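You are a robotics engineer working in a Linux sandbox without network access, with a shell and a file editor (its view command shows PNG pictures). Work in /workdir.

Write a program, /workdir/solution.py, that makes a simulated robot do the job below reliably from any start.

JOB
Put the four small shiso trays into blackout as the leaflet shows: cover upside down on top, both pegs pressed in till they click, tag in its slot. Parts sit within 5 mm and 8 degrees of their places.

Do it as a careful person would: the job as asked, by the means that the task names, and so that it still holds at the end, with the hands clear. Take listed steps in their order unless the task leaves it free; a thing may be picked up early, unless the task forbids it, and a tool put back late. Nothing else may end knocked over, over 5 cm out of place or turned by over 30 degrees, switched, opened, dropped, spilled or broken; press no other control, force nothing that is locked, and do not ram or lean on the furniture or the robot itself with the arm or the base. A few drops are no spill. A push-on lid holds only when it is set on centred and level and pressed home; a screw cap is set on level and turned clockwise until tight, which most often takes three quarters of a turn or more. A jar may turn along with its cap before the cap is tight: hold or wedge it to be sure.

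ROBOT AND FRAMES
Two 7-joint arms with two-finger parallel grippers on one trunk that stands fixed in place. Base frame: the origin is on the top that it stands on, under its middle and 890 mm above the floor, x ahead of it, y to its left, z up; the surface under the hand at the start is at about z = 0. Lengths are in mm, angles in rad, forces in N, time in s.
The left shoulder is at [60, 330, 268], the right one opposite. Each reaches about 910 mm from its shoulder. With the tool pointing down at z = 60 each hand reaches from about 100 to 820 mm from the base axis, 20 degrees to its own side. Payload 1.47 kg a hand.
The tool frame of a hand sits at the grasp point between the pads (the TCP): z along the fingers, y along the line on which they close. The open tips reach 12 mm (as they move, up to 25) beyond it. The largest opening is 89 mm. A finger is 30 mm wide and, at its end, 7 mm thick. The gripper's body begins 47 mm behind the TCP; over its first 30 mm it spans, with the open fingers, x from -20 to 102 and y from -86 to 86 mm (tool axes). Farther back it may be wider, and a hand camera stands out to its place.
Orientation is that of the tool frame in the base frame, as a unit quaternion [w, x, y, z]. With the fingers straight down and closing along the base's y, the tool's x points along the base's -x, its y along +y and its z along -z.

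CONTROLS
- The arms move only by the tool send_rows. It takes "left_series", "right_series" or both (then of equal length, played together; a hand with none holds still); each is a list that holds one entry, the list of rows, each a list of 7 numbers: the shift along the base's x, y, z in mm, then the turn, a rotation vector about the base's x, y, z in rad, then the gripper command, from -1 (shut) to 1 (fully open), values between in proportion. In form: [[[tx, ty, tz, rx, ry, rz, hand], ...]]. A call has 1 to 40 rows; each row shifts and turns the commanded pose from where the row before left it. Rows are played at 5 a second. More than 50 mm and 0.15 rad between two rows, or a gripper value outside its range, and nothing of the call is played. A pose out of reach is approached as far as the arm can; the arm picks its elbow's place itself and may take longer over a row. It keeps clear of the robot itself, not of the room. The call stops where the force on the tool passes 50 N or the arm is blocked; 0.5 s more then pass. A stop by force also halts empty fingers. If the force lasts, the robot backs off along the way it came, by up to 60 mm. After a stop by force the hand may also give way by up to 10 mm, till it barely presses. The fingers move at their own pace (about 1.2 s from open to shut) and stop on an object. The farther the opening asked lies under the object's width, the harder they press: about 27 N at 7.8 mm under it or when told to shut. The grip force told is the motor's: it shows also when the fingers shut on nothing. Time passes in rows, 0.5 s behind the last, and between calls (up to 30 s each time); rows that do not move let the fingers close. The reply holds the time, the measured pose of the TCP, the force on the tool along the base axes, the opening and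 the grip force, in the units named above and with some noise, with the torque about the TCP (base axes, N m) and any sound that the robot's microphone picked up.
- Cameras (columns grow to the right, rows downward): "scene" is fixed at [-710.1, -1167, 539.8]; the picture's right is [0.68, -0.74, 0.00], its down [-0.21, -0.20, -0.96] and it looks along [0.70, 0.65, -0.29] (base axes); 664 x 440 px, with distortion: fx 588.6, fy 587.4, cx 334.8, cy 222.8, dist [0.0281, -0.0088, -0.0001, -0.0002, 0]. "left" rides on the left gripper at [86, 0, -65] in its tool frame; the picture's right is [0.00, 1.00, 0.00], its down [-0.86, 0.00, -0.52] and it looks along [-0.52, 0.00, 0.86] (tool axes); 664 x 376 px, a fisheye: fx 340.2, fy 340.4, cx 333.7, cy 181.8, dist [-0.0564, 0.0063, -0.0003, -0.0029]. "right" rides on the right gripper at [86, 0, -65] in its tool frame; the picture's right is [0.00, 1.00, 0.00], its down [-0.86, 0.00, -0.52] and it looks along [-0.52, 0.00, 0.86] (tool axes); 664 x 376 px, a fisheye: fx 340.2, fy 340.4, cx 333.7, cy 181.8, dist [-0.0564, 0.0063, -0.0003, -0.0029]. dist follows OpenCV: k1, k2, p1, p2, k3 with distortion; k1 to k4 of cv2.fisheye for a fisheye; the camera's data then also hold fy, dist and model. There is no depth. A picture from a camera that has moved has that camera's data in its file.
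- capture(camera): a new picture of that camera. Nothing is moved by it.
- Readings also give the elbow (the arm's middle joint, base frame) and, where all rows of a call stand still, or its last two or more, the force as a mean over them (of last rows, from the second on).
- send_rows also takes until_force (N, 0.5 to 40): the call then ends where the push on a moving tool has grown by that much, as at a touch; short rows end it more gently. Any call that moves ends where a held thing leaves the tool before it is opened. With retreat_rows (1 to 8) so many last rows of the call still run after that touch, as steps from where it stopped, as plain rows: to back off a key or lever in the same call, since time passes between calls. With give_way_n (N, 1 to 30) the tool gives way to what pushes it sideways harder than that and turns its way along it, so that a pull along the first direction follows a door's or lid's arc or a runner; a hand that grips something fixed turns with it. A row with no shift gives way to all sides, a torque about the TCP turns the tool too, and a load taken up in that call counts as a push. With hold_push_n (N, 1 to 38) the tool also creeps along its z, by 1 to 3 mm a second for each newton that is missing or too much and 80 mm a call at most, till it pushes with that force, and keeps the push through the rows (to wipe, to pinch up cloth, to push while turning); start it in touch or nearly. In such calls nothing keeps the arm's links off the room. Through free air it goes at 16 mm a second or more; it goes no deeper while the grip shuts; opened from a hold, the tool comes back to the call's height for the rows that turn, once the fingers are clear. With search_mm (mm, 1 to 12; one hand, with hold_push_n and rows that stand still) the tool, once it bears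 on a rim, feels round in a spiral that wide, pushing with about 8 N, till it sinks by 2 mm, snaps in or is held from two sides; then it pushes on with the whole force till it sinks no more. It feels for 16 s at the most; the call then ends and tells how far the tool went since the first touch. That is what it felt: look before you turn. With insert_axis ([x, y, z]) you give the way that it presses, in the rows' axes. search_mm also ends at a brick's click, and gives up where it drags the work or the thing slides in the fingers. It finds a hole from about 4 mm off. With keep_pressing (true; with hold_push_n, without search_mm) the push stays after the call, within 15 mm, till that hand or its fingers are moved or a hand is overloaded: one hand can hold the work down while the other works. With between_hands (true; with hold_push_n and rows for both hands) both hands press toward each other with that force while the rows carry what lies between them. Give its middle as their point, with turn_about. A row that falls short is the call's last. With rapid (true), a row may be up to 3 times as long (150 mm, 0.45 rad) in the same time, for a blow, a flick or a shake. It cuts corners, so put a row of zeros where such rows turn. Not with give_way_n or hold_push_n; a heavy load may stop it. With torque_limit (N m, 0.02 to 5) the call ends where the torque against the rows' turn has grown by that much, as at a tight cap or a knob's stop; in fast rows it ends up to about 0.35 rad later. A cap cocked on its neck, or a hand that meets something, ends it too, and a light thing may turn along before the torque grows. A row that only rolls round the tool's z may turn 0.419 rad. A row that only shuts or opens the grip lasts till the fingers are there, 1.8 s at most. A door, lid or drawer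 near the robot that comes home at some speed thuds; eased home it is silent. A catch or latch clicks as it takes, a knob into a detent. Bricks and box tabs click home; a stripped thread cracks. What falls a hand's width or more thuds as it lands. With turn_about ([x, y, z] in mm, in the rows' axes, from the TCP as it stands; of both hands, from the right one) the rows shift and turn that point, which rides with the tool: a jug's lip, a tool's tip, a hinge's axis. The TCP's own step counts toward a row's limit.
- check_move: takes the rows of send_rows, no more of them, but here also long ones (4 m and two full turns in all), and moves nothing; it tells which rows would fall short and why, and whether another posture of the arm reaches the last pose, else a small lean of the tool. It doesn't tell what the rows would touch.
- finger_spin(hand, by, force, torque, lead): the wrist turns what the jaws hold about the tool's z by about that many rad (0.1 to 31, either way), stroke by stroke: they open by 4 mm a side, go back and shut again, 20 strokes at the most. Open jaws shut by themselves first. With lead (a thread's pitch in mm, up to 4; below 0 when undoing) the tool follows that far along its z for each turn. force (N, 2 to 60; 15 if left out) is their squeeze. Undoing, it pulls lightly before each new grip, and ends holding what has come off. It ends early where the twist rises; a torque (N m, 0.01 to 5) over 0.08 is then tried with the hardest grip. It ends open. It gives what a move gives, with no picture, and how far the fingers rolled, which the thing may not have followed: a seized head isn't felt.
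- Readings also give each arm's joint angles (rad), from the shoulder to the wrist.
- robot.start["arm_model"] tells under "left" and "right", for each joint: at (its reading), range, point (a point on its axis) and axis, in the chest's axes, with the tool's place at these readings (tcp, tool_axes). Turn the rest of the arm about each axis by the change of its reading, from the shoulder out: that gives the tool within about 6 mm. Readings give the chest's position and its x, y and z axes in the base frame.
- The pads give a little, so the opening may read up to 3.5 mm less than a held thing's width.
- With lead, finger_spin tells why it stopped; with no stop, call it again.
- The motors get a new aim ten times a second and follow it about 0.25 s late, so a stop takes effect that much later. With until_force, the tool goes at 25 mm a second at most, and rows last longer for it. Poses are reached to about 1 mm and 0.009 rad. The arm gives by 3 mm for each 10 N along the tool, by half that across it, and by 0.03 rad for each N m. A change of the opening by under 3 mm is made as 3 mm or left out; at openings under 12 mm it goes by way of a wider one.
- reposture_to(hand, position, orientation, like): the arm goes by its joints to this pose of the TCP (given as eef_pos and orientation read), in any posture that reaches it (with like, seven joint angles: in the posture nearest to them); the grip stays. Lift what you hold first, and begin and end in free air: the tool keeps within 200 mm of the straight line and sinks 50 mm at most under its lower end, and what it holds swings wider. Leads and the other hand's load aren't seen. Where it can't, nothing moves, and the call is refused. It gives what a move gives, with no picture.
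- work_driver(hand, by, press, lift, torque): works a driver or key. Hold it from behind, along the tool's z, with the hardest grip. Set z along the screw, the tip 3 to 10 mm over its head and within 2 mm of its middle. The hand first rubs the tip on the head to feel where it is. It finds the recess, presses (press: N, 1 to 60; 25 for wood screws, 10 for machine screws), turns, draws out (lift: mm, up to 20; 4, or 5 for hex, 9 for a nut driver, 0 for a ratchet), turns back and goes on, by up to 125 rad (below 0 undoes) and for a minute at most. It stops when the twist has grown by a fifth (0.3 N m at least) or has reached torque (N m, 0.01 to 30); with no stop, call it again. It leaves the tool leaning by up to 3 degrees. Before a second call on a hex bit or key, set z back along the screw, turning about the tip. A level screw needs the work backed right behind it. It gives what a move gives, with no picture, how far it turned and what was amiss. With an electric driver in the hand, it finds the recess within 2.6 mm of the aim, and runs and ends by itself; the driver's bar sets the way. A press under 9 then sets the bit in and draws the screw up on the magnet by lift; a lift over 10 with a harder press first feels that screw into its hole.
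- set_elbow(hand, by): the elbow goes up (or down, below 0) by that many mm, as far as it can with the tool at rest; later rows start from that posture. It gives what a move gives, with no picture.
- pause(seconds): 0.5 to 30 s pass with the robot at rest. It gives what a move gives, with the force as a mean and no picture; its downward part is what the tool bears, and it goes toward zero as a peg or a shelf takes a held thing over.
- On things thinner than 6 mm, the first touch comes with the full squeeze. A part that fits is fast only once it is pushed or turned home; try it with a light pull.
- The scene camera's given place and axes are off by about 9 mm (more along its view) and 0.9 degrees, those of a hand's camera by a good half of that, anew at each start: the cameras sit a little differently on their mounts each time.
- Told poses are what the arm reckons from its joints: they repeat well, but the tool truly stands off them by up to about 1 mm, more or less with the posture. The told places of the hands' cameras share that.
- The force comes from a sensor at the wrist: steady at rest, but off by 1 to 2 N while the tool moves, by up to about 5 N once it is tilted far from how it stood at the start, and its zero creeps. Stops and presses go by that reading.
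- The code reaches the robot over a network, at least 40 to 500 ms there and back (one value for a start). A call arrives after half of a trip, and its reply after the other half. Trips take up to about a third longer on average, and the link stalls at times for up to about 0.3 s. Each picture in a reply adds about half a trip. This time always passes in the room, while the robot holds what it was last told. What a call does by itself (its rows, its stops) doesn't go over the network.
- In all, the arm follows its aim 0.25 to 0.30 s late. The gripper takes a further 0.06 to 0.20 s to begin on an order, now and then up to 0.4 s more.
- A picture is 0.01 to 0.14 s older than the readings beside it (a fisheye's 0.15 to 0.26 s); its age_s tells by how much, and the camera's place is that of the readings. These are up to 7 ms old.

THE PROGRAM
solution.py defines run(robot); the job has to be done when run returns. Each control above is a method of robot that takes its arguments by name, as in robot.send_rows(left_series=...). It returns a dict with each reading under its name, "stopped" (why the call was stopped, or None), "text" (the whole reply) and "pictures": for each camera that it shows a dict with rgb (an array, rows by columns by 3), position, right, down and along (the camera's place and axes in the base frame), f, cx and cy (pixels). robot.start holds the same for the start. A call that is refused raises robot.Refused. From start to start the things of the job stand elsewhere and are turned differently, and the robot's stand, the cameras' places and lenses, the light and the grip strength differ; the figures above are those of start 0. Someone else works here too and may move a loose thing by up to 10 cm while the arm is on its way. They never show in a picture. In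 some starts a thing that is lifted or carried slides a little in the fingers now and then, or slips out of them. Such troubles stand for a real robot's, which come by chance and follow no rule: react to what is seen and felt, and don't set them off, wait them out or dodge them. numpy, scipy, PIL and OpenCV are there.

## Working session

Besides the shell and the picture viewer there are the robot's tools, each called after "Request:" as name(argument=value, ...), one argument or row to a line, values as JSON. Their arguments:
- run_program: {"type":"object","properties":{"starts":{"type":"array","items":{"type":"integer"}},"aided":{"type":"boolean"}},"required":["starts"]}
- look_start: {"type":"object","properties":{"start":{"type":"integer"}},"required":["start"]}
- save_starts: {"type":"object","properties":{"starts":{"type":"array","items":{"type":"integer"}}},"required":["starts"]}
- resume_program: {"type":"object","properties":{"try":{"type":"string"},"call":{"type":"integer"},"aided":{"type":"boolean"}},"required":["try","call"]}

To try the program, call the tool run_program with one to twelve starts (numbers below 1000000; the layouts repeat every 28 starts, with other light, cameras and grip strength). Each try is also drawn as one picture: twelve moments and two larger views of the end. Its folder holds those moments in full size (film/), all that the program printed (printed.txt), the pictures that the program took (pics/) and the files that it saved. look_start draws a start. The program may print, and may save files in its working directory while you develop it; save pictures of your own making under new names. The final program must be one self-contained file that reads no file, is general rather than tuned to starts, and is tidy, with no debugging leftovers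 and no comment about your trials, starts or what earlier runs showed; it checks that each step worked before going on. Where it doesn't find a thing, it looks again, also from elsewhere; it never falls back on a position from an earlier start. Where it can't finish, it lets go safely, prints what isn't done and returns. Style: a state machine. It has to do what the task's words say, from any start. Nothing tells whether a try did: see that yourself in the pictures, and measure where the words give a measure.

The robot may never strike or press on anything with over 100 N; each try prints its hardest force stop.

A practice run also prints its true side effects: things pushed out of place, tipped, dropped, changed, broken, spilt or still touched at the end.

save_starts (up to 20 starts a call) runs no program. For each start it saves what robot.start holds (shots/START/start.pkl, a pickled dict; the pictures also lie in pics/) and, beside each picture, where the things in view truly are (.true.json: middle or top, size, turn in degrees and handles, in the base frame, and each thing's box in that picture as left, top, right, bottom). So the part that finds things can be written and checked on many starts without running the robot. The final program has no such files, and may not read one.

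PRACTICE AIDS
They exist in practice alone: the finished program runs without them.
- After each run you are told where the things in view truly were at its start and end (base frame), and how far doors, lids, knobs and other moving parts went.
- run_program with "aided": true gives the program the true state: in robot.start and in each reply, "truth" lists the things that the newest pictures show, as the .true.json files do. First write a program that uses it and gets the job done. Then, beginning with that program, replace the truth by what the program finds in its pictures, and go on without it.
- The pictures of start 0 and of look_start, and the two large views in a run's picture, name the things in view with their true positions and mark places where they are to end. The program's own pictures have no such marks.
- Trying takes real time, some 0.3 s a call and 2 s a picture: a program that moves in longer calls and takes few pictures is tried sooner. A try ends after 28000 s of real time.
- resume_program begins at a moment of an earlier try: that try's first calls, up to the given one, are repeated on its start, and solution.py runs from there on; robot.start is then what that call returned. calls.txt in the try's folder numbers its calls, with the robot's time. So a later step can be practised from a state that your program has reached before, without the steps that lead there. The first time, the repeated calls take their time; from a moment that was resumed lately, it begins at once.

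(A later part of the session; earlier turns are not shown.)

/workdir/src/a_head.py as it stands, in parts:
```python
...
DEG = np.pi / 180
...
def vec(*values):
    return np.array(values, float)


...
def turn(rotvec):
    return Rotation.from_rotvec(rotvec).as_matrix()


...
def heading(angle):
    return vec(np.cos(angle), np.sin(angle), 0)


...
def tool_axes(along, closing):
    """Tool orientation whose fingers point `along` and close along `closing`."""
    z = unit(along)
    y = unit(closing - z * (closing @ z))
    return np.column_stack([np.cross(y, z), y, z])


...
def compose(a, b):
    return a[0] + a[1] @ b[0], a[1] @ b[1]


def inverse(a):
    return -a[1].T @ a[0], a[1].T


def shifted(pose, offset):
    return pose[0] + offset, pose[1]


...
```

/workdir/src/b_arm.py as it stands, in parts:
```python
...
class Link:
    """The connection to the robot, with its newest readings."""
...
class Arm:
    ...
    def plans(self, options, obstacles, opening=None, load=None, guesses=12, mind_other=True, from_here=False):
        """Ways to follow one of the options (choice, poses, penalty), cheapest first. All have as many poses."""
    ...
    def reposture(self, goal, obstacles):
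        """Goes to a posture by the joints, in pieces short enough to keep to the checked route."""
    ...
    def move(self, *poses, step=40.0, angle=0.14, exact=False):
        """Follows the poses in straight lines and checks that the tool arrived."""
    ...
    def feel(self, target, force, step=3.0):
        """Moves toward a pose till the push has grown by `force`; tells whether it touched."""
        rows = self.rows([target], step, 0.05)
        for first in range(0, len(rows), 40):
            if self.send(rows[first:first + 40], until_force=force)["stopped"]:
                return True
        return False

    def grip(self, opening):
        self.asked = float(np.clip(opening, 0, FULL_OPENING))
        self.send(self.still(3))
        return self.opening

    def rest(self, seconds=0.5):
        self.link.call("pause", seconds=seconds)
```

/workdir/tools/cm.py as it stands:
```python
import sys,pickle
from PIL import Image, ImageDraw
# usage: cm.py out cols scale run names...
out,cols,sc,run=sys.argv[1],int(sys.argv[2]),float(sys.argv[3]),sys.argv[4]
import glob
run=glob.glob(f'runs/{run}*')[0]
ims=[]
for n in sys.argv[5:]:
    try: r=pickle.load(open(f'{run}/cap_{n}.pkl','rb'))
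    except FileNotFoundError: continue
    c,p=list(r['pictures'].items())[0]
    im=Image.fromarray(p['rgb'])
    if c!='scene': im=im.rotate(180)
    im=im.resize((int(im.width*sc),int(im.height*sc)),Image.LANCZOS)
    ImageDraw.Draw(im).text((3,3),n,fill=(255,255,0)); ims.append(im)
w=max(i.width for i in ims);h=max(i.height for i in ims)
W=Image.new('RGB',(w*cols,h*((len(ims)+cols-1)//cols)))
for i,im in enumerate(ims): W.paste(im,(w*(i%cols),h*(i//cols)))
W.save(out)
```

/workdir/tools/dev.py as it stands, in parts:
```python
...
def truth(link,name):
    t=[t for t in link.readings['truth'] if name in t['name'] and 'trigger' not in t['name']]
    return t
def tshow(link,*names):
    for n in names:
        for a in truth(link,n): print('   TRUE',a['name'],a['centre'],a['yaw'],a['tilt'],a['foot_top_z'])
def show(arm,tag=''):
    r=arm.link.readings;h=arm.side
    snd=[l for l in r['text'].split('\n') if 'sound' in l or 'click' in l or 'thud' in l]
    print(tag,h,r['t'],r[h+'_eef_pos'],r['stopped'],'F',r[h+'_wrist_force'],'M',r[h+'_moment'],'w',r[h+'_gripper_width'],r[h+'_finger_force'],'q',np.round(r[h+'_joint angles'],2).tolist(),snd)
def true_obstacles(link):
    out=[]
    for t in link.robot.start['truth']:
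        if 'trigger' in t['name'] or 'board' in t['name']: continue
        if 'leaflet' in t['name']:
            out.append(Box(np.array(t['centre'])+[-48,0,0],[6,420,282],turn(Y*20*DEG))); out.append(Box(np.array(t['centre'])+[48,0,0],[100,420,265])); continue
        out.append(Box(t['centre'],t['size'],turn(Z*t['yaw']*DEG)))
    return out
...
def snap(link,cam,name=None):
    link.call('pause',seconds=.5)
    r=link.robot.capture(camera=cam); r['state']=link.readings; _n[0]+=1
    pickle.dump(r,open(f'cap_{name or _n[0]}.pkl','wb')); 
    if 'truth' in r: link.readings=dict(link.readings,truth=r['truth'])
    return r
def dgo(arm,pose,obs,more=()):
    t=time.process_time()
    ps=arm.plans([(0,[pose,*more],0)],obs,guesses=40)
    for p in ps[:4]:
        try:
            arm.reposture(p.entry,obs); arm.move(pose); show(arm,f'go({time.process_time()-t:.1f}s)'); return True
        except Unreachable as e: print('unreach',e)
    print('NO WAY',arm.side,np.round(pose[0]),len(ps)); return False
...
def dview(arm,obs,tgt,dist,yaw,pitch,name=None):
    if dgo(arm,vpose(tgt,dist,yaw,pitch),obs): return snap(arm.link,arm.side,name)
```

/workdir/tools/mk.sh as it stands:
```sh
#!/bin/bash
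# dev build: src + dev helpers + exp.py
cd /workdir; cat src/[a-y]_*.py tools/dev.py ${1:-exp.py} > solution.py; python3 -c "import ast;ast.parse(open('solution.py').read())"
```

View /workdir/view/a.png

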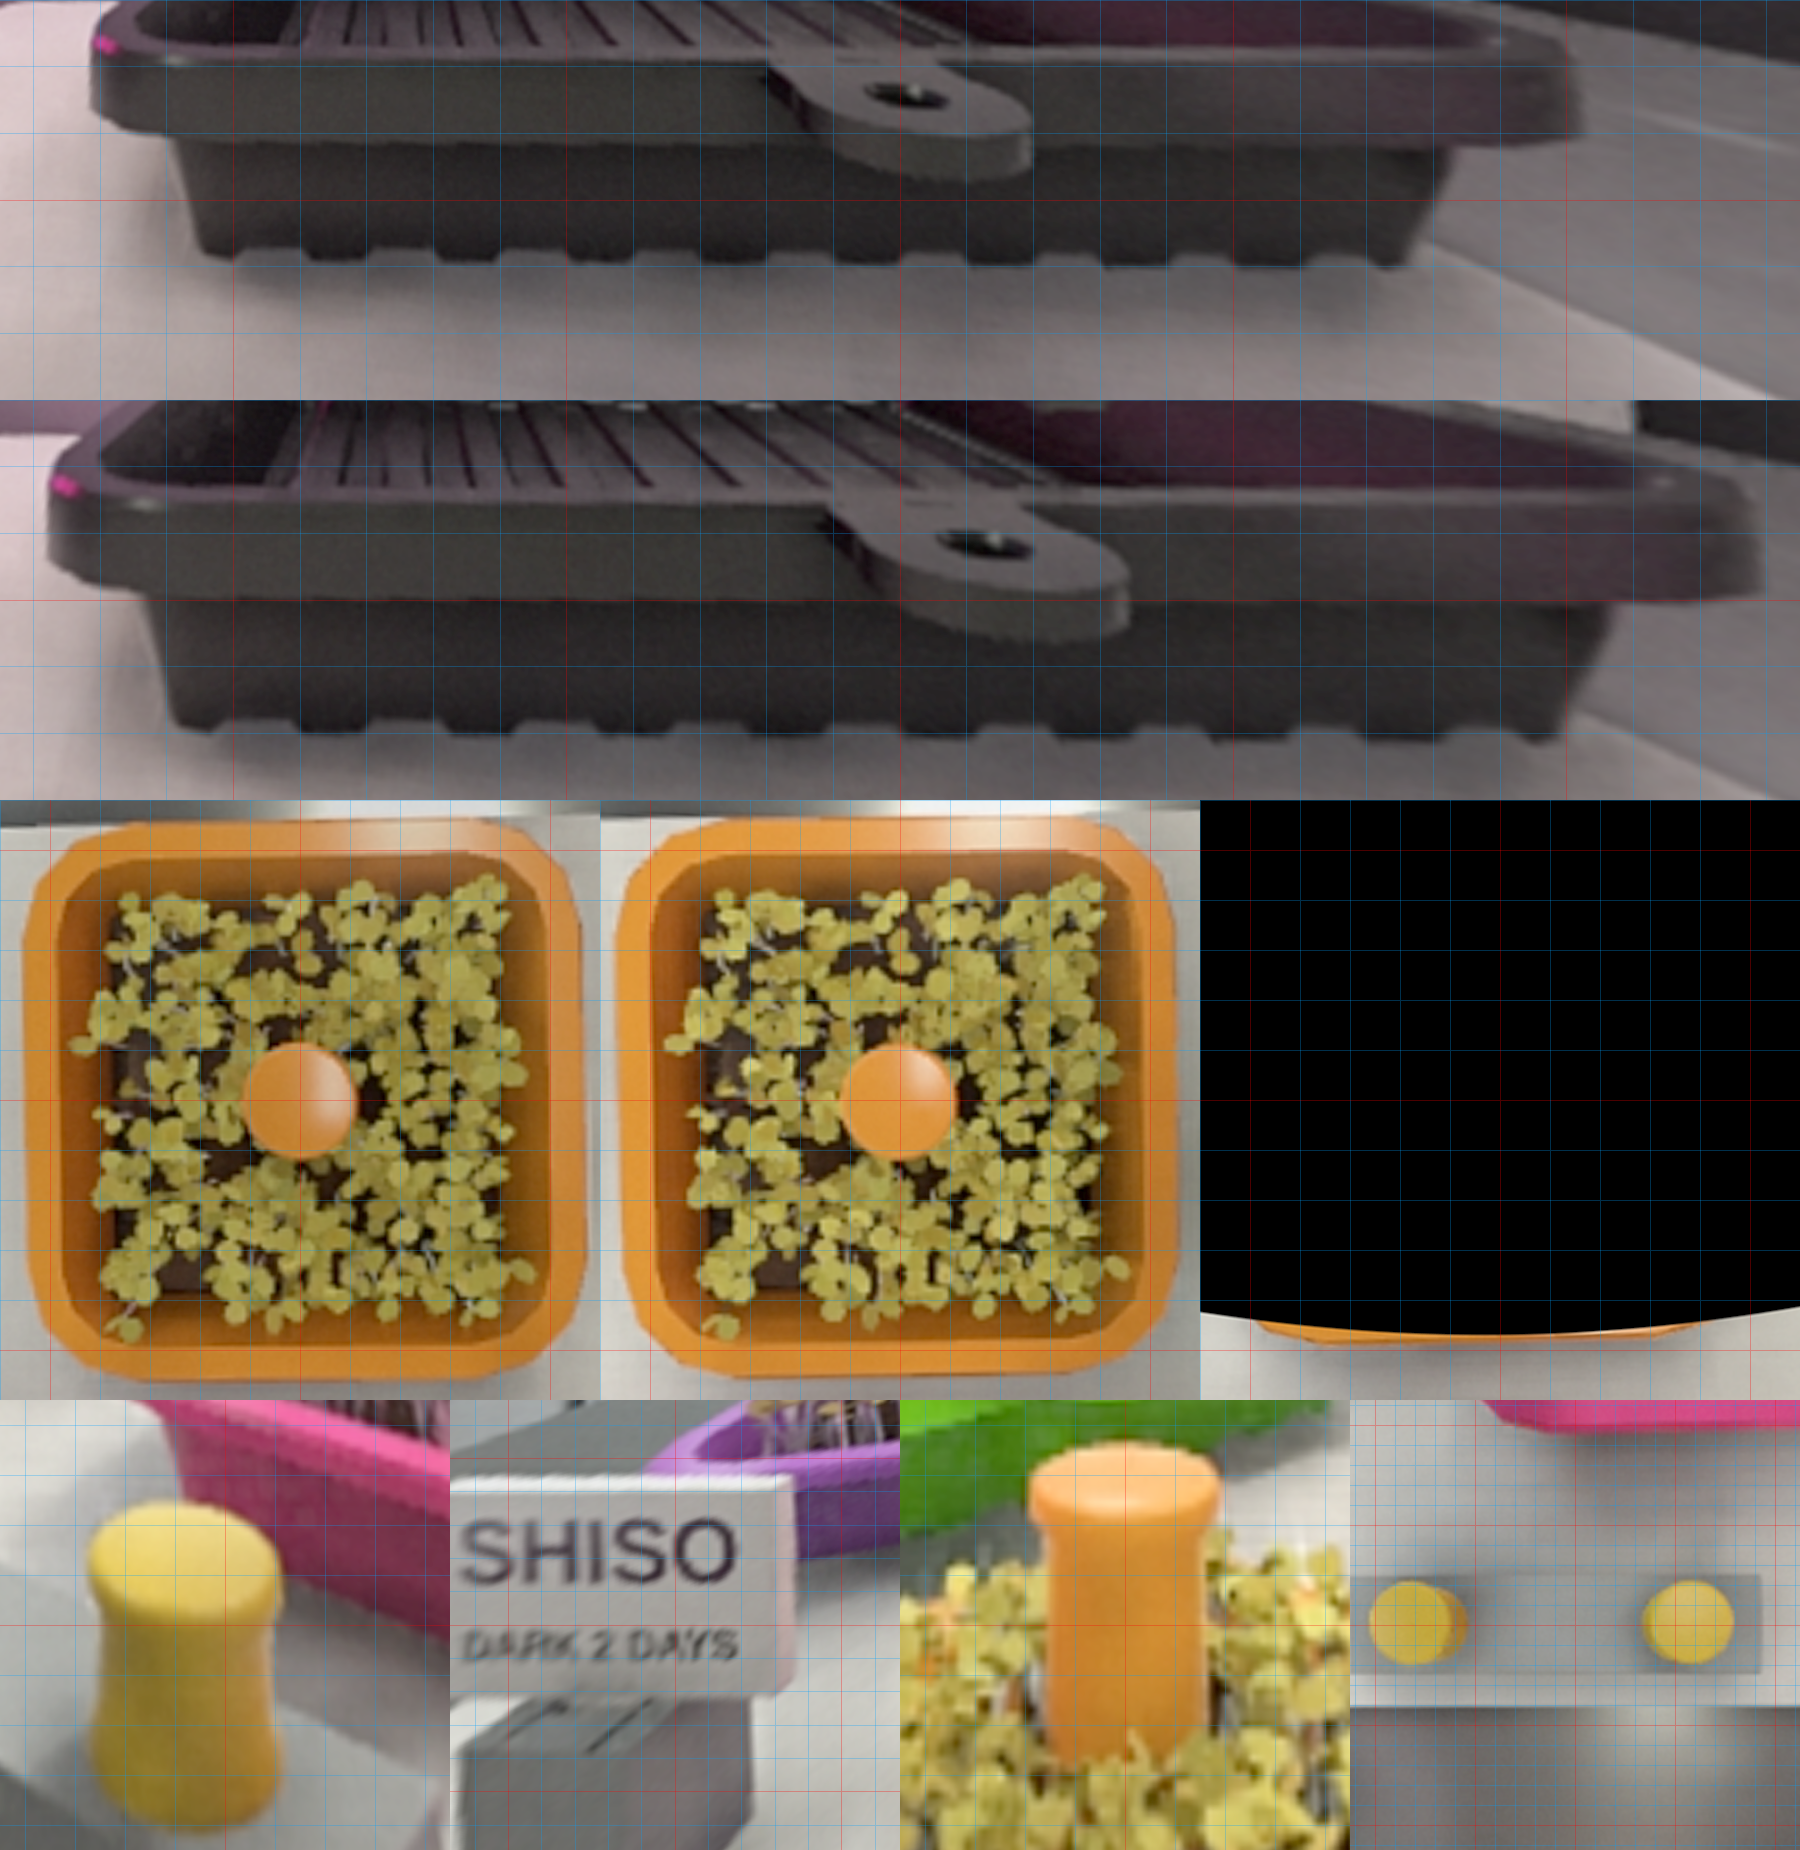

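```bash
cd /workdir
cat > exp.py <<'E'
def run(robot):
    link=Link(robot); L,R=link.arms['left'],link.arms['right']; obs=true_obstacles(link)
    C=np.array([276,-580,48.]); yaw=89*DEG
    e=heading(yaw); n=heading(yaw-np.pi/2)
    dview(L,obs,[330,-500,100],450,-90,75,'l0')
    # ear by its sides
    R.grip(45)
    Rg=tool_axes(-Z,n)
    if Rg[:,0]@e>0: Rg=tool_axes(-Z,-n)
    tip=C+e*137+Z*-14
    p=tip+Z*25
    dgo(R,(p+Z*60,Rg),obs,[(p+Z*59,Rg)])
    R.move((p,Rg)); R.rest(); show(R,'down')
    R.grip(0); R.rest(); show(R,'grip')
    for h in (10,30,60):
        R.move((p+Z*h,Rg),step=10); R.rest(); show(R,f'lift{h}'); snap(link,'left',f'e{h}'); tshow(link,'cover')
    R.move((p,Rg),step=10); R.grip(45); R.move((p+Z*80,Rg))
    snap(link,'left','e_end'); tshow(link,'cover')
    t=truth(link,'cover')[0]; C=np.array(t['centre'])+Z*20; yaw=t['yaw']*DEG
    e=heading(yaw); n=heading(yaw-np.pi/2)
    # far wall
    for tilt in (0,15):
        along=-Z*np.cos(tilt*DEG)-n*np.sin(tilt*DEG)
        Rg=tool_axes(along,n)
        if Rg[:,0]@e<0: Rg=tool_axes(along,-n)
        mid=C+n*115+Z*-6
        p=mid+along*(26-25)
        R.grip(40)
        dgo(R,(p-along*70,Rg),obs)
        R.move((p,Rg)); R.rest(); show(R,'down')
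        R.grip(0); R.rest(); show(R,'grip'); snap(link,'left',f'w{tilt}_0'); tshow(link,'cover')
        for h in (40,120):
            R.move((p+Z*h,Rg),step=15); R.rest(); show(R,f'lift{h}'); snap(link,'left',f'w{tilt}_{h}'); tshow(link,'cover')
        snap(link,'right',f'wr{tilt}')
        R.move((p,Rg),step=10); R.grip(40); R.move((p-along*70,Rg))
E
tools/mk.sh
```

```text
(no output)
```

Request:
run_program(
  starts=[3],
  aided=true,
)

```text
start 3: the program ran to its end; ended at 107 s after 72 calls; force stops 0; side effects: none; picture: runs/009_start3/film.png
truly, at the start (base frame, mm): square watering tray middle [331.0, -180.0, 28.0], turned -90.0 degrees; small shiso tray middle [285.0, 215.0, 40.0], turned -76.0 degrees; small shiso tray middle [423.0, 55.0, 40.0], turned 0.0 degrees; small shiso tray middle [285.0, 55.0, 40.0], turned 91.0 degrees; small shiso tray middle [463.0, 320.0, 32.0], turned -106.0 degrees; square cover tray middle [276.0, -580.0, 28.0], turned 89.0 degrees; crop tag middle [187.0, 200.0, 37.0], turned -90.0 degrees; rim peg middle [187.0, 115.0, 29.0], turned -90.0 degrees; rim peg middle [187.0, 55.0, 29.0], turned -90.0 degrees; misting bottle trigger middle [269.0, 358.0, 184.0], turned to -0.0 degrees (shut 0.0, open 20.0); misting bottle middle [239.0, 363.0, 114.0], turned 170.0 degrees; tray work board middle [325.0, -200.0, 17.0], turned -90.0 degrees; blackout leaflet middle [600.0, -198.0, 133.0], turned -89.0 degrees
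truly, at the end (base frame, mm): square watering tray middle [331.0, -180.0, 28.0], turned -90.0 degrees; small shiso tray middle [285.0, 215.0, 40.0], turned -76.0 degrees; small shiso tray middle [423.0, 55.0, 40.0], turned 0.0 degrees; small shiso tray middle [285.0, 55.0, 40.0], turned 91.0 degrees; small shiso tray middle [463.0, 320.0, 32.0], turned -106.0 degrees; square cover tray middle [276.0, -579.0, 28.0], turned 89.0 degrees; crop tag middle [187.0, 200.0, 37.0], turned -90.0 degrees; rim peg middle [187.0, 115.0, 29.0], turned -90.0 degrees; rim peg middle [187.0, 55.0, 29.0], turned -90.0 degrees; misting bottle trigger middle [269.0, 358.0, 184.0], turned to -0.0 degrees (shut 0.0, open 20.0); misting bottle middle [239.0, 363.0, 114.0], turned 170.0 degrees; tray work board middle [325.0, -200.0, 17.0], turned -90.0 degrees; blackout leaflet middle [600.0, -198.0, 133.0], turned -89.0 degrees
truly, parts that move: misting bottle trigger turns from 0 (shut) to 20 (open) degrees: -0 at the start, -0 to -0 on the way, -0 at the end
0.61, 1.12] []
   TRUE square cover tray [276.0, -579.0, 32.0] 89.0 3 [5.0, 59.0]
lift30 right 24.0 [278.7, -443.0, 89.1] None F [-0.6, -1.5, -1.2] M [0.16, -0.07, -0.11] w 25.7 28.0 q [-0.47, -0.57, -0.01, 2.99, -0.01, 0.72, 1.12] []
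   TRUE square cover tray [276.0, -576.0, 40.0] 89.0 8 [-1.0, 80.0]
lift60 right 28.7 [278.4, -442.8, 118.9] None F [-0.1, -0.3, -1.6] M [0.26, -0.02, -0.01] w 25.7 27.8 q [-0.47, -0.67, -0.01, 2.95, -0.01, 0.86, 1.11] []
   TRUE square cover tray [277.0, -571.0, 55.0] 89.0 15 [-2.0, 112.0]
   TRUE square cover tray [277.0, -579.0, 28.0] 89.0 0 [8.0, 48.0]
go(0.0s) right 47.6 [392.1, -580.9, 111.1] None F [0.0, -0.2, -0.1] M [0.04, 0.0, 0.0] w 40.0 0.0 q [-0.58, 0.0, -0.07, 2.41, -0.01, 0.73, -2.19] []
down right 50.4 [391.9, -580.6, 41.3] None F [0.1, -0.4, -0.4] M [0.08, 0.01, -0.01] w 40.0 0.1 q [-0.67, 0.18, 0.03, 2.44, -0.01, 0.52, -2.2] []
grip right 53.6 [391.7, -580.7, 41.6] None F [0.2, -0.4, 1.1] M [0.09, 0.52, 0.02] w 16.5 27.8 q [-0.67, 0.18, 0.02, 2.44, -0.02, 0.54, -2.18] []
   TRUE square cover tray [280.0, -579.0, 28.0] 89.0 0 [8.0, 48.0]
lift40 right 58.3 [391.7, -580.8, 81.0] None F [-0.3, -0.7, 1.5] M [0.09, 0.62, -0.03] w 12.7 28.0 q [-0.67, 0.08, 0.03, 2.42, -0.0, 0.65, -2.2] []
   TRUE square cover tray [282.0, -580.0, 47.0] 89.0 11 [5.0, 89.0]
lift120 right 63.5 [392.5, -581.6, 159.5] None F [-0.1, -0.7, -2.1] M [0.12, -0.17, -0.01] w 10.8 28.6 q [-0.67, -0.1, 0.02, 2.36, 0.02, 0.86, -2.22] []
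   TRUE square cover tray [288.0, -581.0, 109.0] 90.0 19 [51.0, 168.0]
go(0.0s) right 79.1 [410.3, -581.0, 108.5] None F [-0.3, -0.3, -0.5] M [0.03, -0.03, -0.02] w 39.7 0.0 q [-0.3, 0.21, -0.27, 2.13, -0.1, 1.04, -2.06] []
down right 82.1 [391.1, -581.5, 41.3] None F [0.1, -0.5, -0.5] M [0.06, 0.03, -0.03] w 39.7 0.0 q [-0.32, 0.3, -0.26, 2.24, -0.09, 0.84, -2.08] []
grip right 85.7 [390.8, -581.4, 41.6] None F [-0.4, 0.0, 1.3] M [-0.03, 0.5, -0.03] w 11.1 27.5 q [-0.32, 0.31, -0.27, 2.22, -0.09, 0.86, -2.07] []
   TRUE square cover tray [276.0, -580.0, 28.0] 89.0 0 [8.0, 48.0]
lift40 right 90.4 [392.3, -581.2, 80.1] None F [-0.1, -0.1, -1.8] M [0.01, -0.06, -0.04] w 11.6 27.6 q [-0.32, 0.21, -0.27, 2.23, -0.1, 0.92, -2.08] []
   TRUE square cover tray [280.0, -580.0, 45.0] 89.0 10 [5.0, 86.0]
lift120 right 95.7 [391.7, -580.6, 161.6] None F [0.1, -0.3, -2.1] M [0.03, -0.12, -0.02] w 13.5 27.9 q [-0.31, 0.07, -0.27, 2.14, -0.13, 1.16, -2.07] []
   TRUE square cover tray [298.0, -579.0, 86.0] 89.0 31 [7.0, 166.0]
```

```bash
cd /workdir; python3 tools/cm.py view/a.png 3 1 009 e10 e30 e60 w0_0 w0_120 wr0 w15_0 w15_120 wr15
```

```text
(no output)
```

View /workdir/view/a.png

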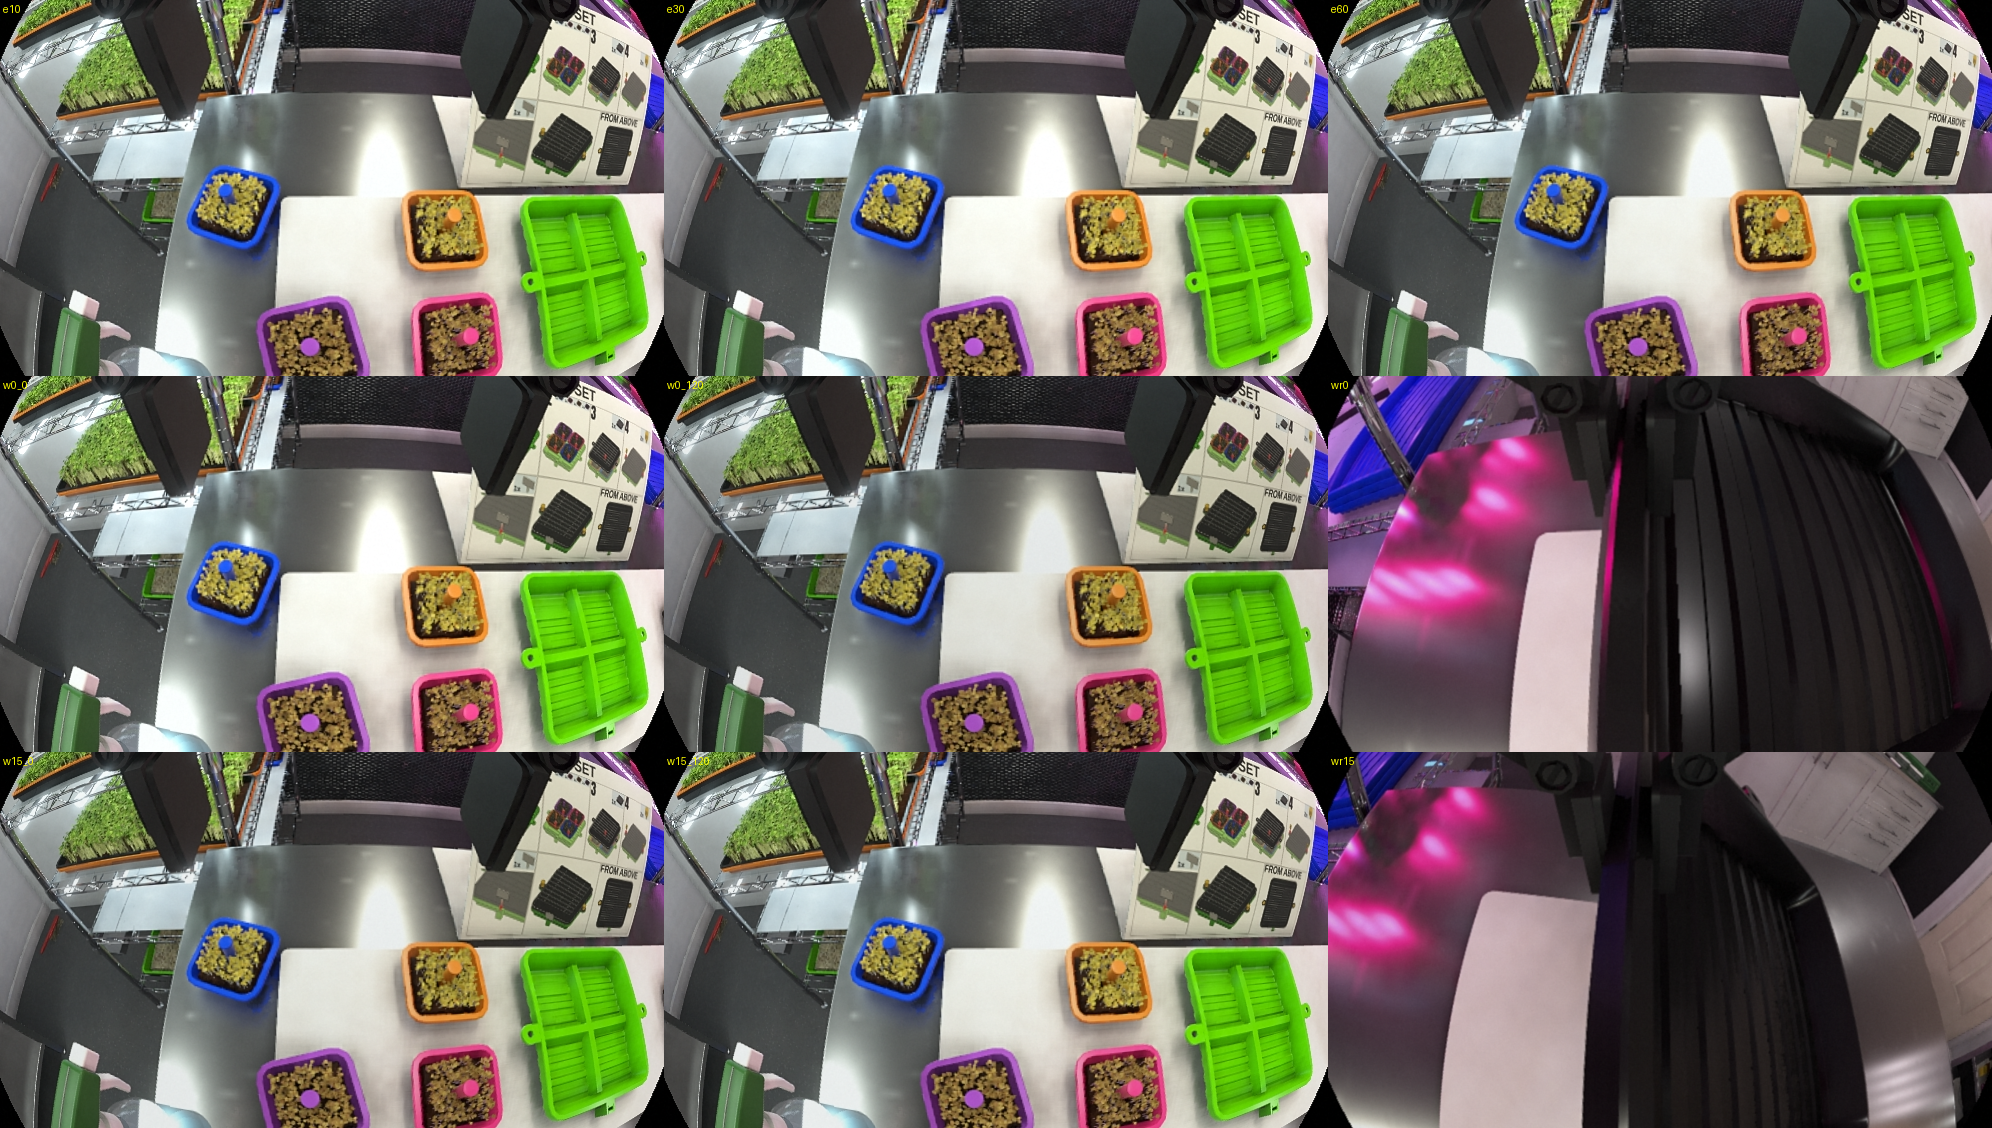

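```bash
cd /workdir
cat > exp.py <<'E'
def hook(o,s,flip,beta=45*DEG,d=20):
    t=np.cross(Z,o); along=-Z*np.cos(beta)-o*np.sin(beta)
    return o*115+t*s-Z*2+along*(d-25.2), tool_axes(along,o*flip)
def clamp(o,s,flip,gam=33*DEG,d=9):
    t=np.cross(Z,o); along=-o*np.cos(gam)+Z*np.sin(gam); close=o*np.sin(gam)+Z*np.cos(gam)
    return o*119+t*s-close*21+along*(d-24), tool_axes(along,close*flip)
def cover_spheres(grasp):
    pts=np.array([(x,y,-20) for x in np.linspace(-98,98,6) for y in np.linspace(-98,98,6)])
    ears=np.array([(0,134,-3),(0,-134,-3)])
    p,Rm=inverse(grasp)
    return np.vstack([np.c_[pts@Rm.T+p,np.full(len(pts),22)],np.c_[ears@Rm.T+p,[10,10]]])
def run(robot):
    link=Link(robot); L,R=link.arms['left'],link.arms['right']
    obs=true_obstacles(link); ob2=[b for b in obs if not(abs(b.centre[1]+580)<5)]
    C=(vec(276,-580,48),turn(Z*(89-90)*DEG))
    G=vec(340,-180,48)
    opts=[]
    for o in (X,-X):
      for flip in (1,-1):
        g=hook(o,0,flip); P=compose(C,g); along=P[1][:,2]
        for yaw in np.arange(-60,61,30):
          for pos in ([380,-450,210],[330,-420,210],[400,-350,240]):
            # hanging: o up, n toward heading(yaw+180)
            n=-heading(yaw*DEG); up=Z
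            a=15*DEG; n,up=n*np.cos(a)+Z*np.sin(a),Z*np.cos(a)-n*np.sin(a)
            Rc=np.column_stack([up,np.cross(n,up),n])@np.column_stack([o,np.cross(Z,o),Z]).T
            H=(vec(*pos),Rc)
            opts.append(((o,flip,H,g),[shifted(P,-along*60),P,shifted(P,Z*100),compose(H,g)],abs(yaw)/200))
    pa=R.plans(opts,ob2,opening=36)
    print(len(pa),[(round(p.cost,2),p.choice[0],p.choice[1],p.choice[2][0]) for p in pa[:3]])
    found=None
    for p in pa[:40]:
        o,flip,H,g=p.choice
        ob=max((Y,-Y),key=lambda v:(H[1]@v)[1])
        optb=[]
        for fb in (1,-1):
          for s in (40,-40):
            gb=clamp(ob,s,fb); P=compose(H,gb)
            F=(G+Y*14,np.column_stack([Y,np.cross(-Z,Y),-Z])@np.column_stack([ob,np.cross(Z,ob),Z]).T)
            E=compose(F,gb)
            optb.append(((gb,F),[shifted(P,-P[1][:,2]*70),P,shifted(E,Z*170),shifted(E,Z*1)],0))
        pb=L.plans(optb,[b for b in ob2 if b.half[2]>50],opening=60,mind_other=False)
        if pb: found=p,pb[0]; break
    p,pb=found; print(p.choice,p.cost,pb.cost,pb.path)
    o,flip,H,g=p.choice
    R.grip(36); R.reposture(p.entry,obs); R.move(p.path[0],p.path[1],step=20); show(R,'at')
    R.grip(0); show(R,'grip'); tshow(link,'cover')
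    R.move(p.path[2],step=20); show(R,'lift'); snap(link,'right','a0'); tshow(link,'cover')
    R.move(p.path[3],step=30); show(R,'hang'); snap(link,'right','a1'); tshow(link,'cover'); print('expect',H[0]-H[1][:,2]*20)
    R.load=cover_spheres(g)
    L.reposture(pb.entry,obs); L.move(pb.path[0]); show(L,'pre'); snap(link,'left','b0'); snap(link,'scene','s0');tshow(link,'cover')
    L.move(pb.path[1],step=15); show(L,'in'); snap(link,'left','b1')
    L.grip(0); show(L,'clamp'); show(R,'A'); tshow(link,'cover')
    R.grip(36); show(L,'alone'); snap(link,'left','b2'); tshow(link,'cover')
    P=R.pose; R.move(shifted(P,-P[1][:,2]*70)); R.load=R.load[:0]
    R.move(shifted(R.pose,vec(0,-120,100)))
    L.move(pb.path[2],step=30); show(L,'over'); snap(link,'left','b3'); tshow(link,'cover'); print('expect',pb.choice[1][0]+Z*190)
    L.rest(5); snap(link,'scene','s1'); tshow(link,'cover')
    L.move(shifted(pb.path[3],Z*25)); t=L.feel(shifted(pb.path[3],-Z*15),2.5,step=2); show(L,f'touch {t} {pb.path[3][0]}'); snap(link,'left','b4'); tshow(link,'cover','watering')
    L.grip(65); show(L,'open'); snap(link,'left','b5'); tshow(link,'cover','watering')
    P=L.pose; L.move(shifted(P,-P[1][:,2]*60),step=15); snap(link,'left','b6'); tshow(link,'cover','watering')
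E
tools/mk.sh
```

```text
(no output)
```

Request:
run_program(
  starts=[3],
  aided=true,
)

```text
start 3: the program crashed; ended at 40 s after 26 calls; force stops 0; side effects: dark dome is still touched; picture: runs/010_start3/film.png
truly, at the start (base frame, mm): square watering tray middle [331.0, -180.0, 28.0], turned -90.0 degrees; small shiso tray middle [285.0, 215.0, 40.0], turned -76.0 degrees; small shiso tray middle [423.0, 55.0, 40.0], turned 0.0 degrees; small shiso tray middle [285.0, 55.0, 40.0], turned 91.0 degrees; small shiso tray middle [463.0, 320.0, 32.0], turned -106.0 degrees; square cover tray middle [276.0, -580.0, 28.0], turned 89.0 degrees; crop tag middle [187.0, 200.0, 37.0], turned -90.0 degrees; rim peg middle [187.0, 115.0, 29.0], turned -90.0 degrees; rim peg middle [187.0, 55.0, 29.0], turned -90.0 degrees; misting bottle trigger middle [269.0, 358.0, 184.0], turned to -0.0 degrees (shut 0.0, open 20.0); misting bottle middle [239.0, 363.0, 114.0], turned 170.0 degrees; tray work board middle [325.0, -200.0, 17.0], turned -90.0 degrees; blackout leaflet middle [600.0, -198.0, 133.0], turned -89.0 degrees
truly, at the end (base frame, mm): square watering tray middle [331.0, -180.0, 28.0], turned -90.0 degrees; small shiso tray middle [285.0, 215.0, 40.0], turned -76.0 degrees; small shiso tray middle [423.0, 55.0, 40.0], turned 0.0 degrees; small shiso tray middle [285.0, 55.0, 40.0], turned 91.0 degrees; small shiso tray middle [463.0, 320.0, 32.0], turned -106.0 degrees; square cover tray middle [286.0, -416.0, 151.0], turned 82.0 degrees; rim peg middle [187.0, 55.0, 29.0], turned -90.0 degrees; tray work board middle [325.0, -200.0, 17.0], turned -90.0 degrees; blackout leaflet middle [600.0, -198.0, 133.0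], turned -89.0 degrees
truly, parts that move: misting bottle trigger turns from 0 (shut) to 20 (open) degrees: -0 at the start, -0 to -0 on the way, -0 at the end
  0.        ],
       [ 0.        , -0.54463904, -0.83867057],
       [ 0.        ,  0.83867057, -0.54463904]]))]
at right 8.7 [394.3, -581.9, 50.7] None F [0.0, -0.8, -0.6] M [0.06, 0.07, -0.07] w 35.6 0.1 q [-0.1, 0.7, -0.43, 1.74, -0.09, 1.46, -2.06] []
grip right 10.9 [394.4, -581.9, 50.4] None F [0.6, -0.6, -0.6] M [0.01, 0.03, -0.09] w 13.5 28.4 q [-0.1, 0.7, -0.43, 1.74, -0.09, 1.46, -2.05] []
   TRUE square cover tray [273.0, -580.0, 29.0] 89.0 1 [8.0, 51.0]
lift right 13.1 [394.9, -582.2, 150.2] None F [0.1, -0.2, -2.4] M [0.0, -0.1, -0.01] w 13.5 27.9 q [-0.09, 0.53, -0.45, 1.68, -0.15, 1.66, -2.09] []
   TRUE square cover tray [273.0, -580.0, 128.0] 89.0 1 [106.0, 151.0]
hang right 17.9 [354.8, -405.9, 324.8] None F [0.1, -0.6, -1.6] M [0.12, 0.01, 0.04] w 13.5 27.7 q [0.05, -0.99, -0.42, 2.61, 0.01, 1.09, -2.35] []
   TRUE square cover tray [345.0, -412.0, 202.0] 120.0 75 [80.0, 323.0]
expect [ 346.73032607 -410.34074174  204.8236191 ]
pre left 26.1 [303.0, -228.9, 232.7] None F [-0.5, -0.1, -0.9] M [-0.14, 0.01, 0.07] w 88.8 0.1 q [0.67, 0.34, 0.27, 2.29, 2.4, 1.25, 0.5] []
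   TRUE square cover tray [345.0, -412.0, 202.0] 120.0 75 [80.0, 323.0]
in left 31.5 [300.0, -298.5, 242.6] None F [-0.3, 0.2, -0.9] M [-0.14, -0.01, 0.04] w 88.8 0.0 q [0.74, 0.46, 0.31, 2.07, 2.48, 1.13, 0.48] []
clamp left 35.5 [301.0, -298.1, 242.3] None F [0.7, 1.8, -0.8] M [-0.07, 0.04, 0.35] w 50.5 26.6 q [0.74, 0.46, 0.31, 2.07, 2.48, 1.12, 0.48] []
A right 35.5 [354.3, -406.2, 324.7] None F [-1.4, -2.6, -0.7] M [0.1, 0.05, -0.03] w 13.5 27.9 q [0.05, -1.0, -0.42, 2.61, 0.01, 1.1, -2.35] []
   TRUE square cover tray [342.0, -413.0, 202.0] 120.0 75 [80.0, 324.0]
alone left 37.2 [300.1, -298.7, 242.3] None F [0.5, -0.2, -0.8] M [0.03, 0.08, 0.09] w 47.5 25.4 q [0.74, 0.46, 0.31, 2.07, 2.48, 1.12, 0.48] []
   TRUE square cover tray [334.0, -420.0, 203.0] 115.0 75 [81.0, 324.0]
Traceback (most recent call last):
  File "solution.py", line 519, in run
    P=R.pose; R.move(shifted(P,-P[1][:,2]*70)); R.load=R.load[:0]
              ~~~~~~^^^^^^^^^^^^^^^^^^^^^^^^^^
  File "solution.py", line 400, in move
    raise Trouble(reply["stopped"])
<run_path>.Trouble: stopped in row 4 (left hand): the held thing left the tool; the commanded pose is now the measured one
```

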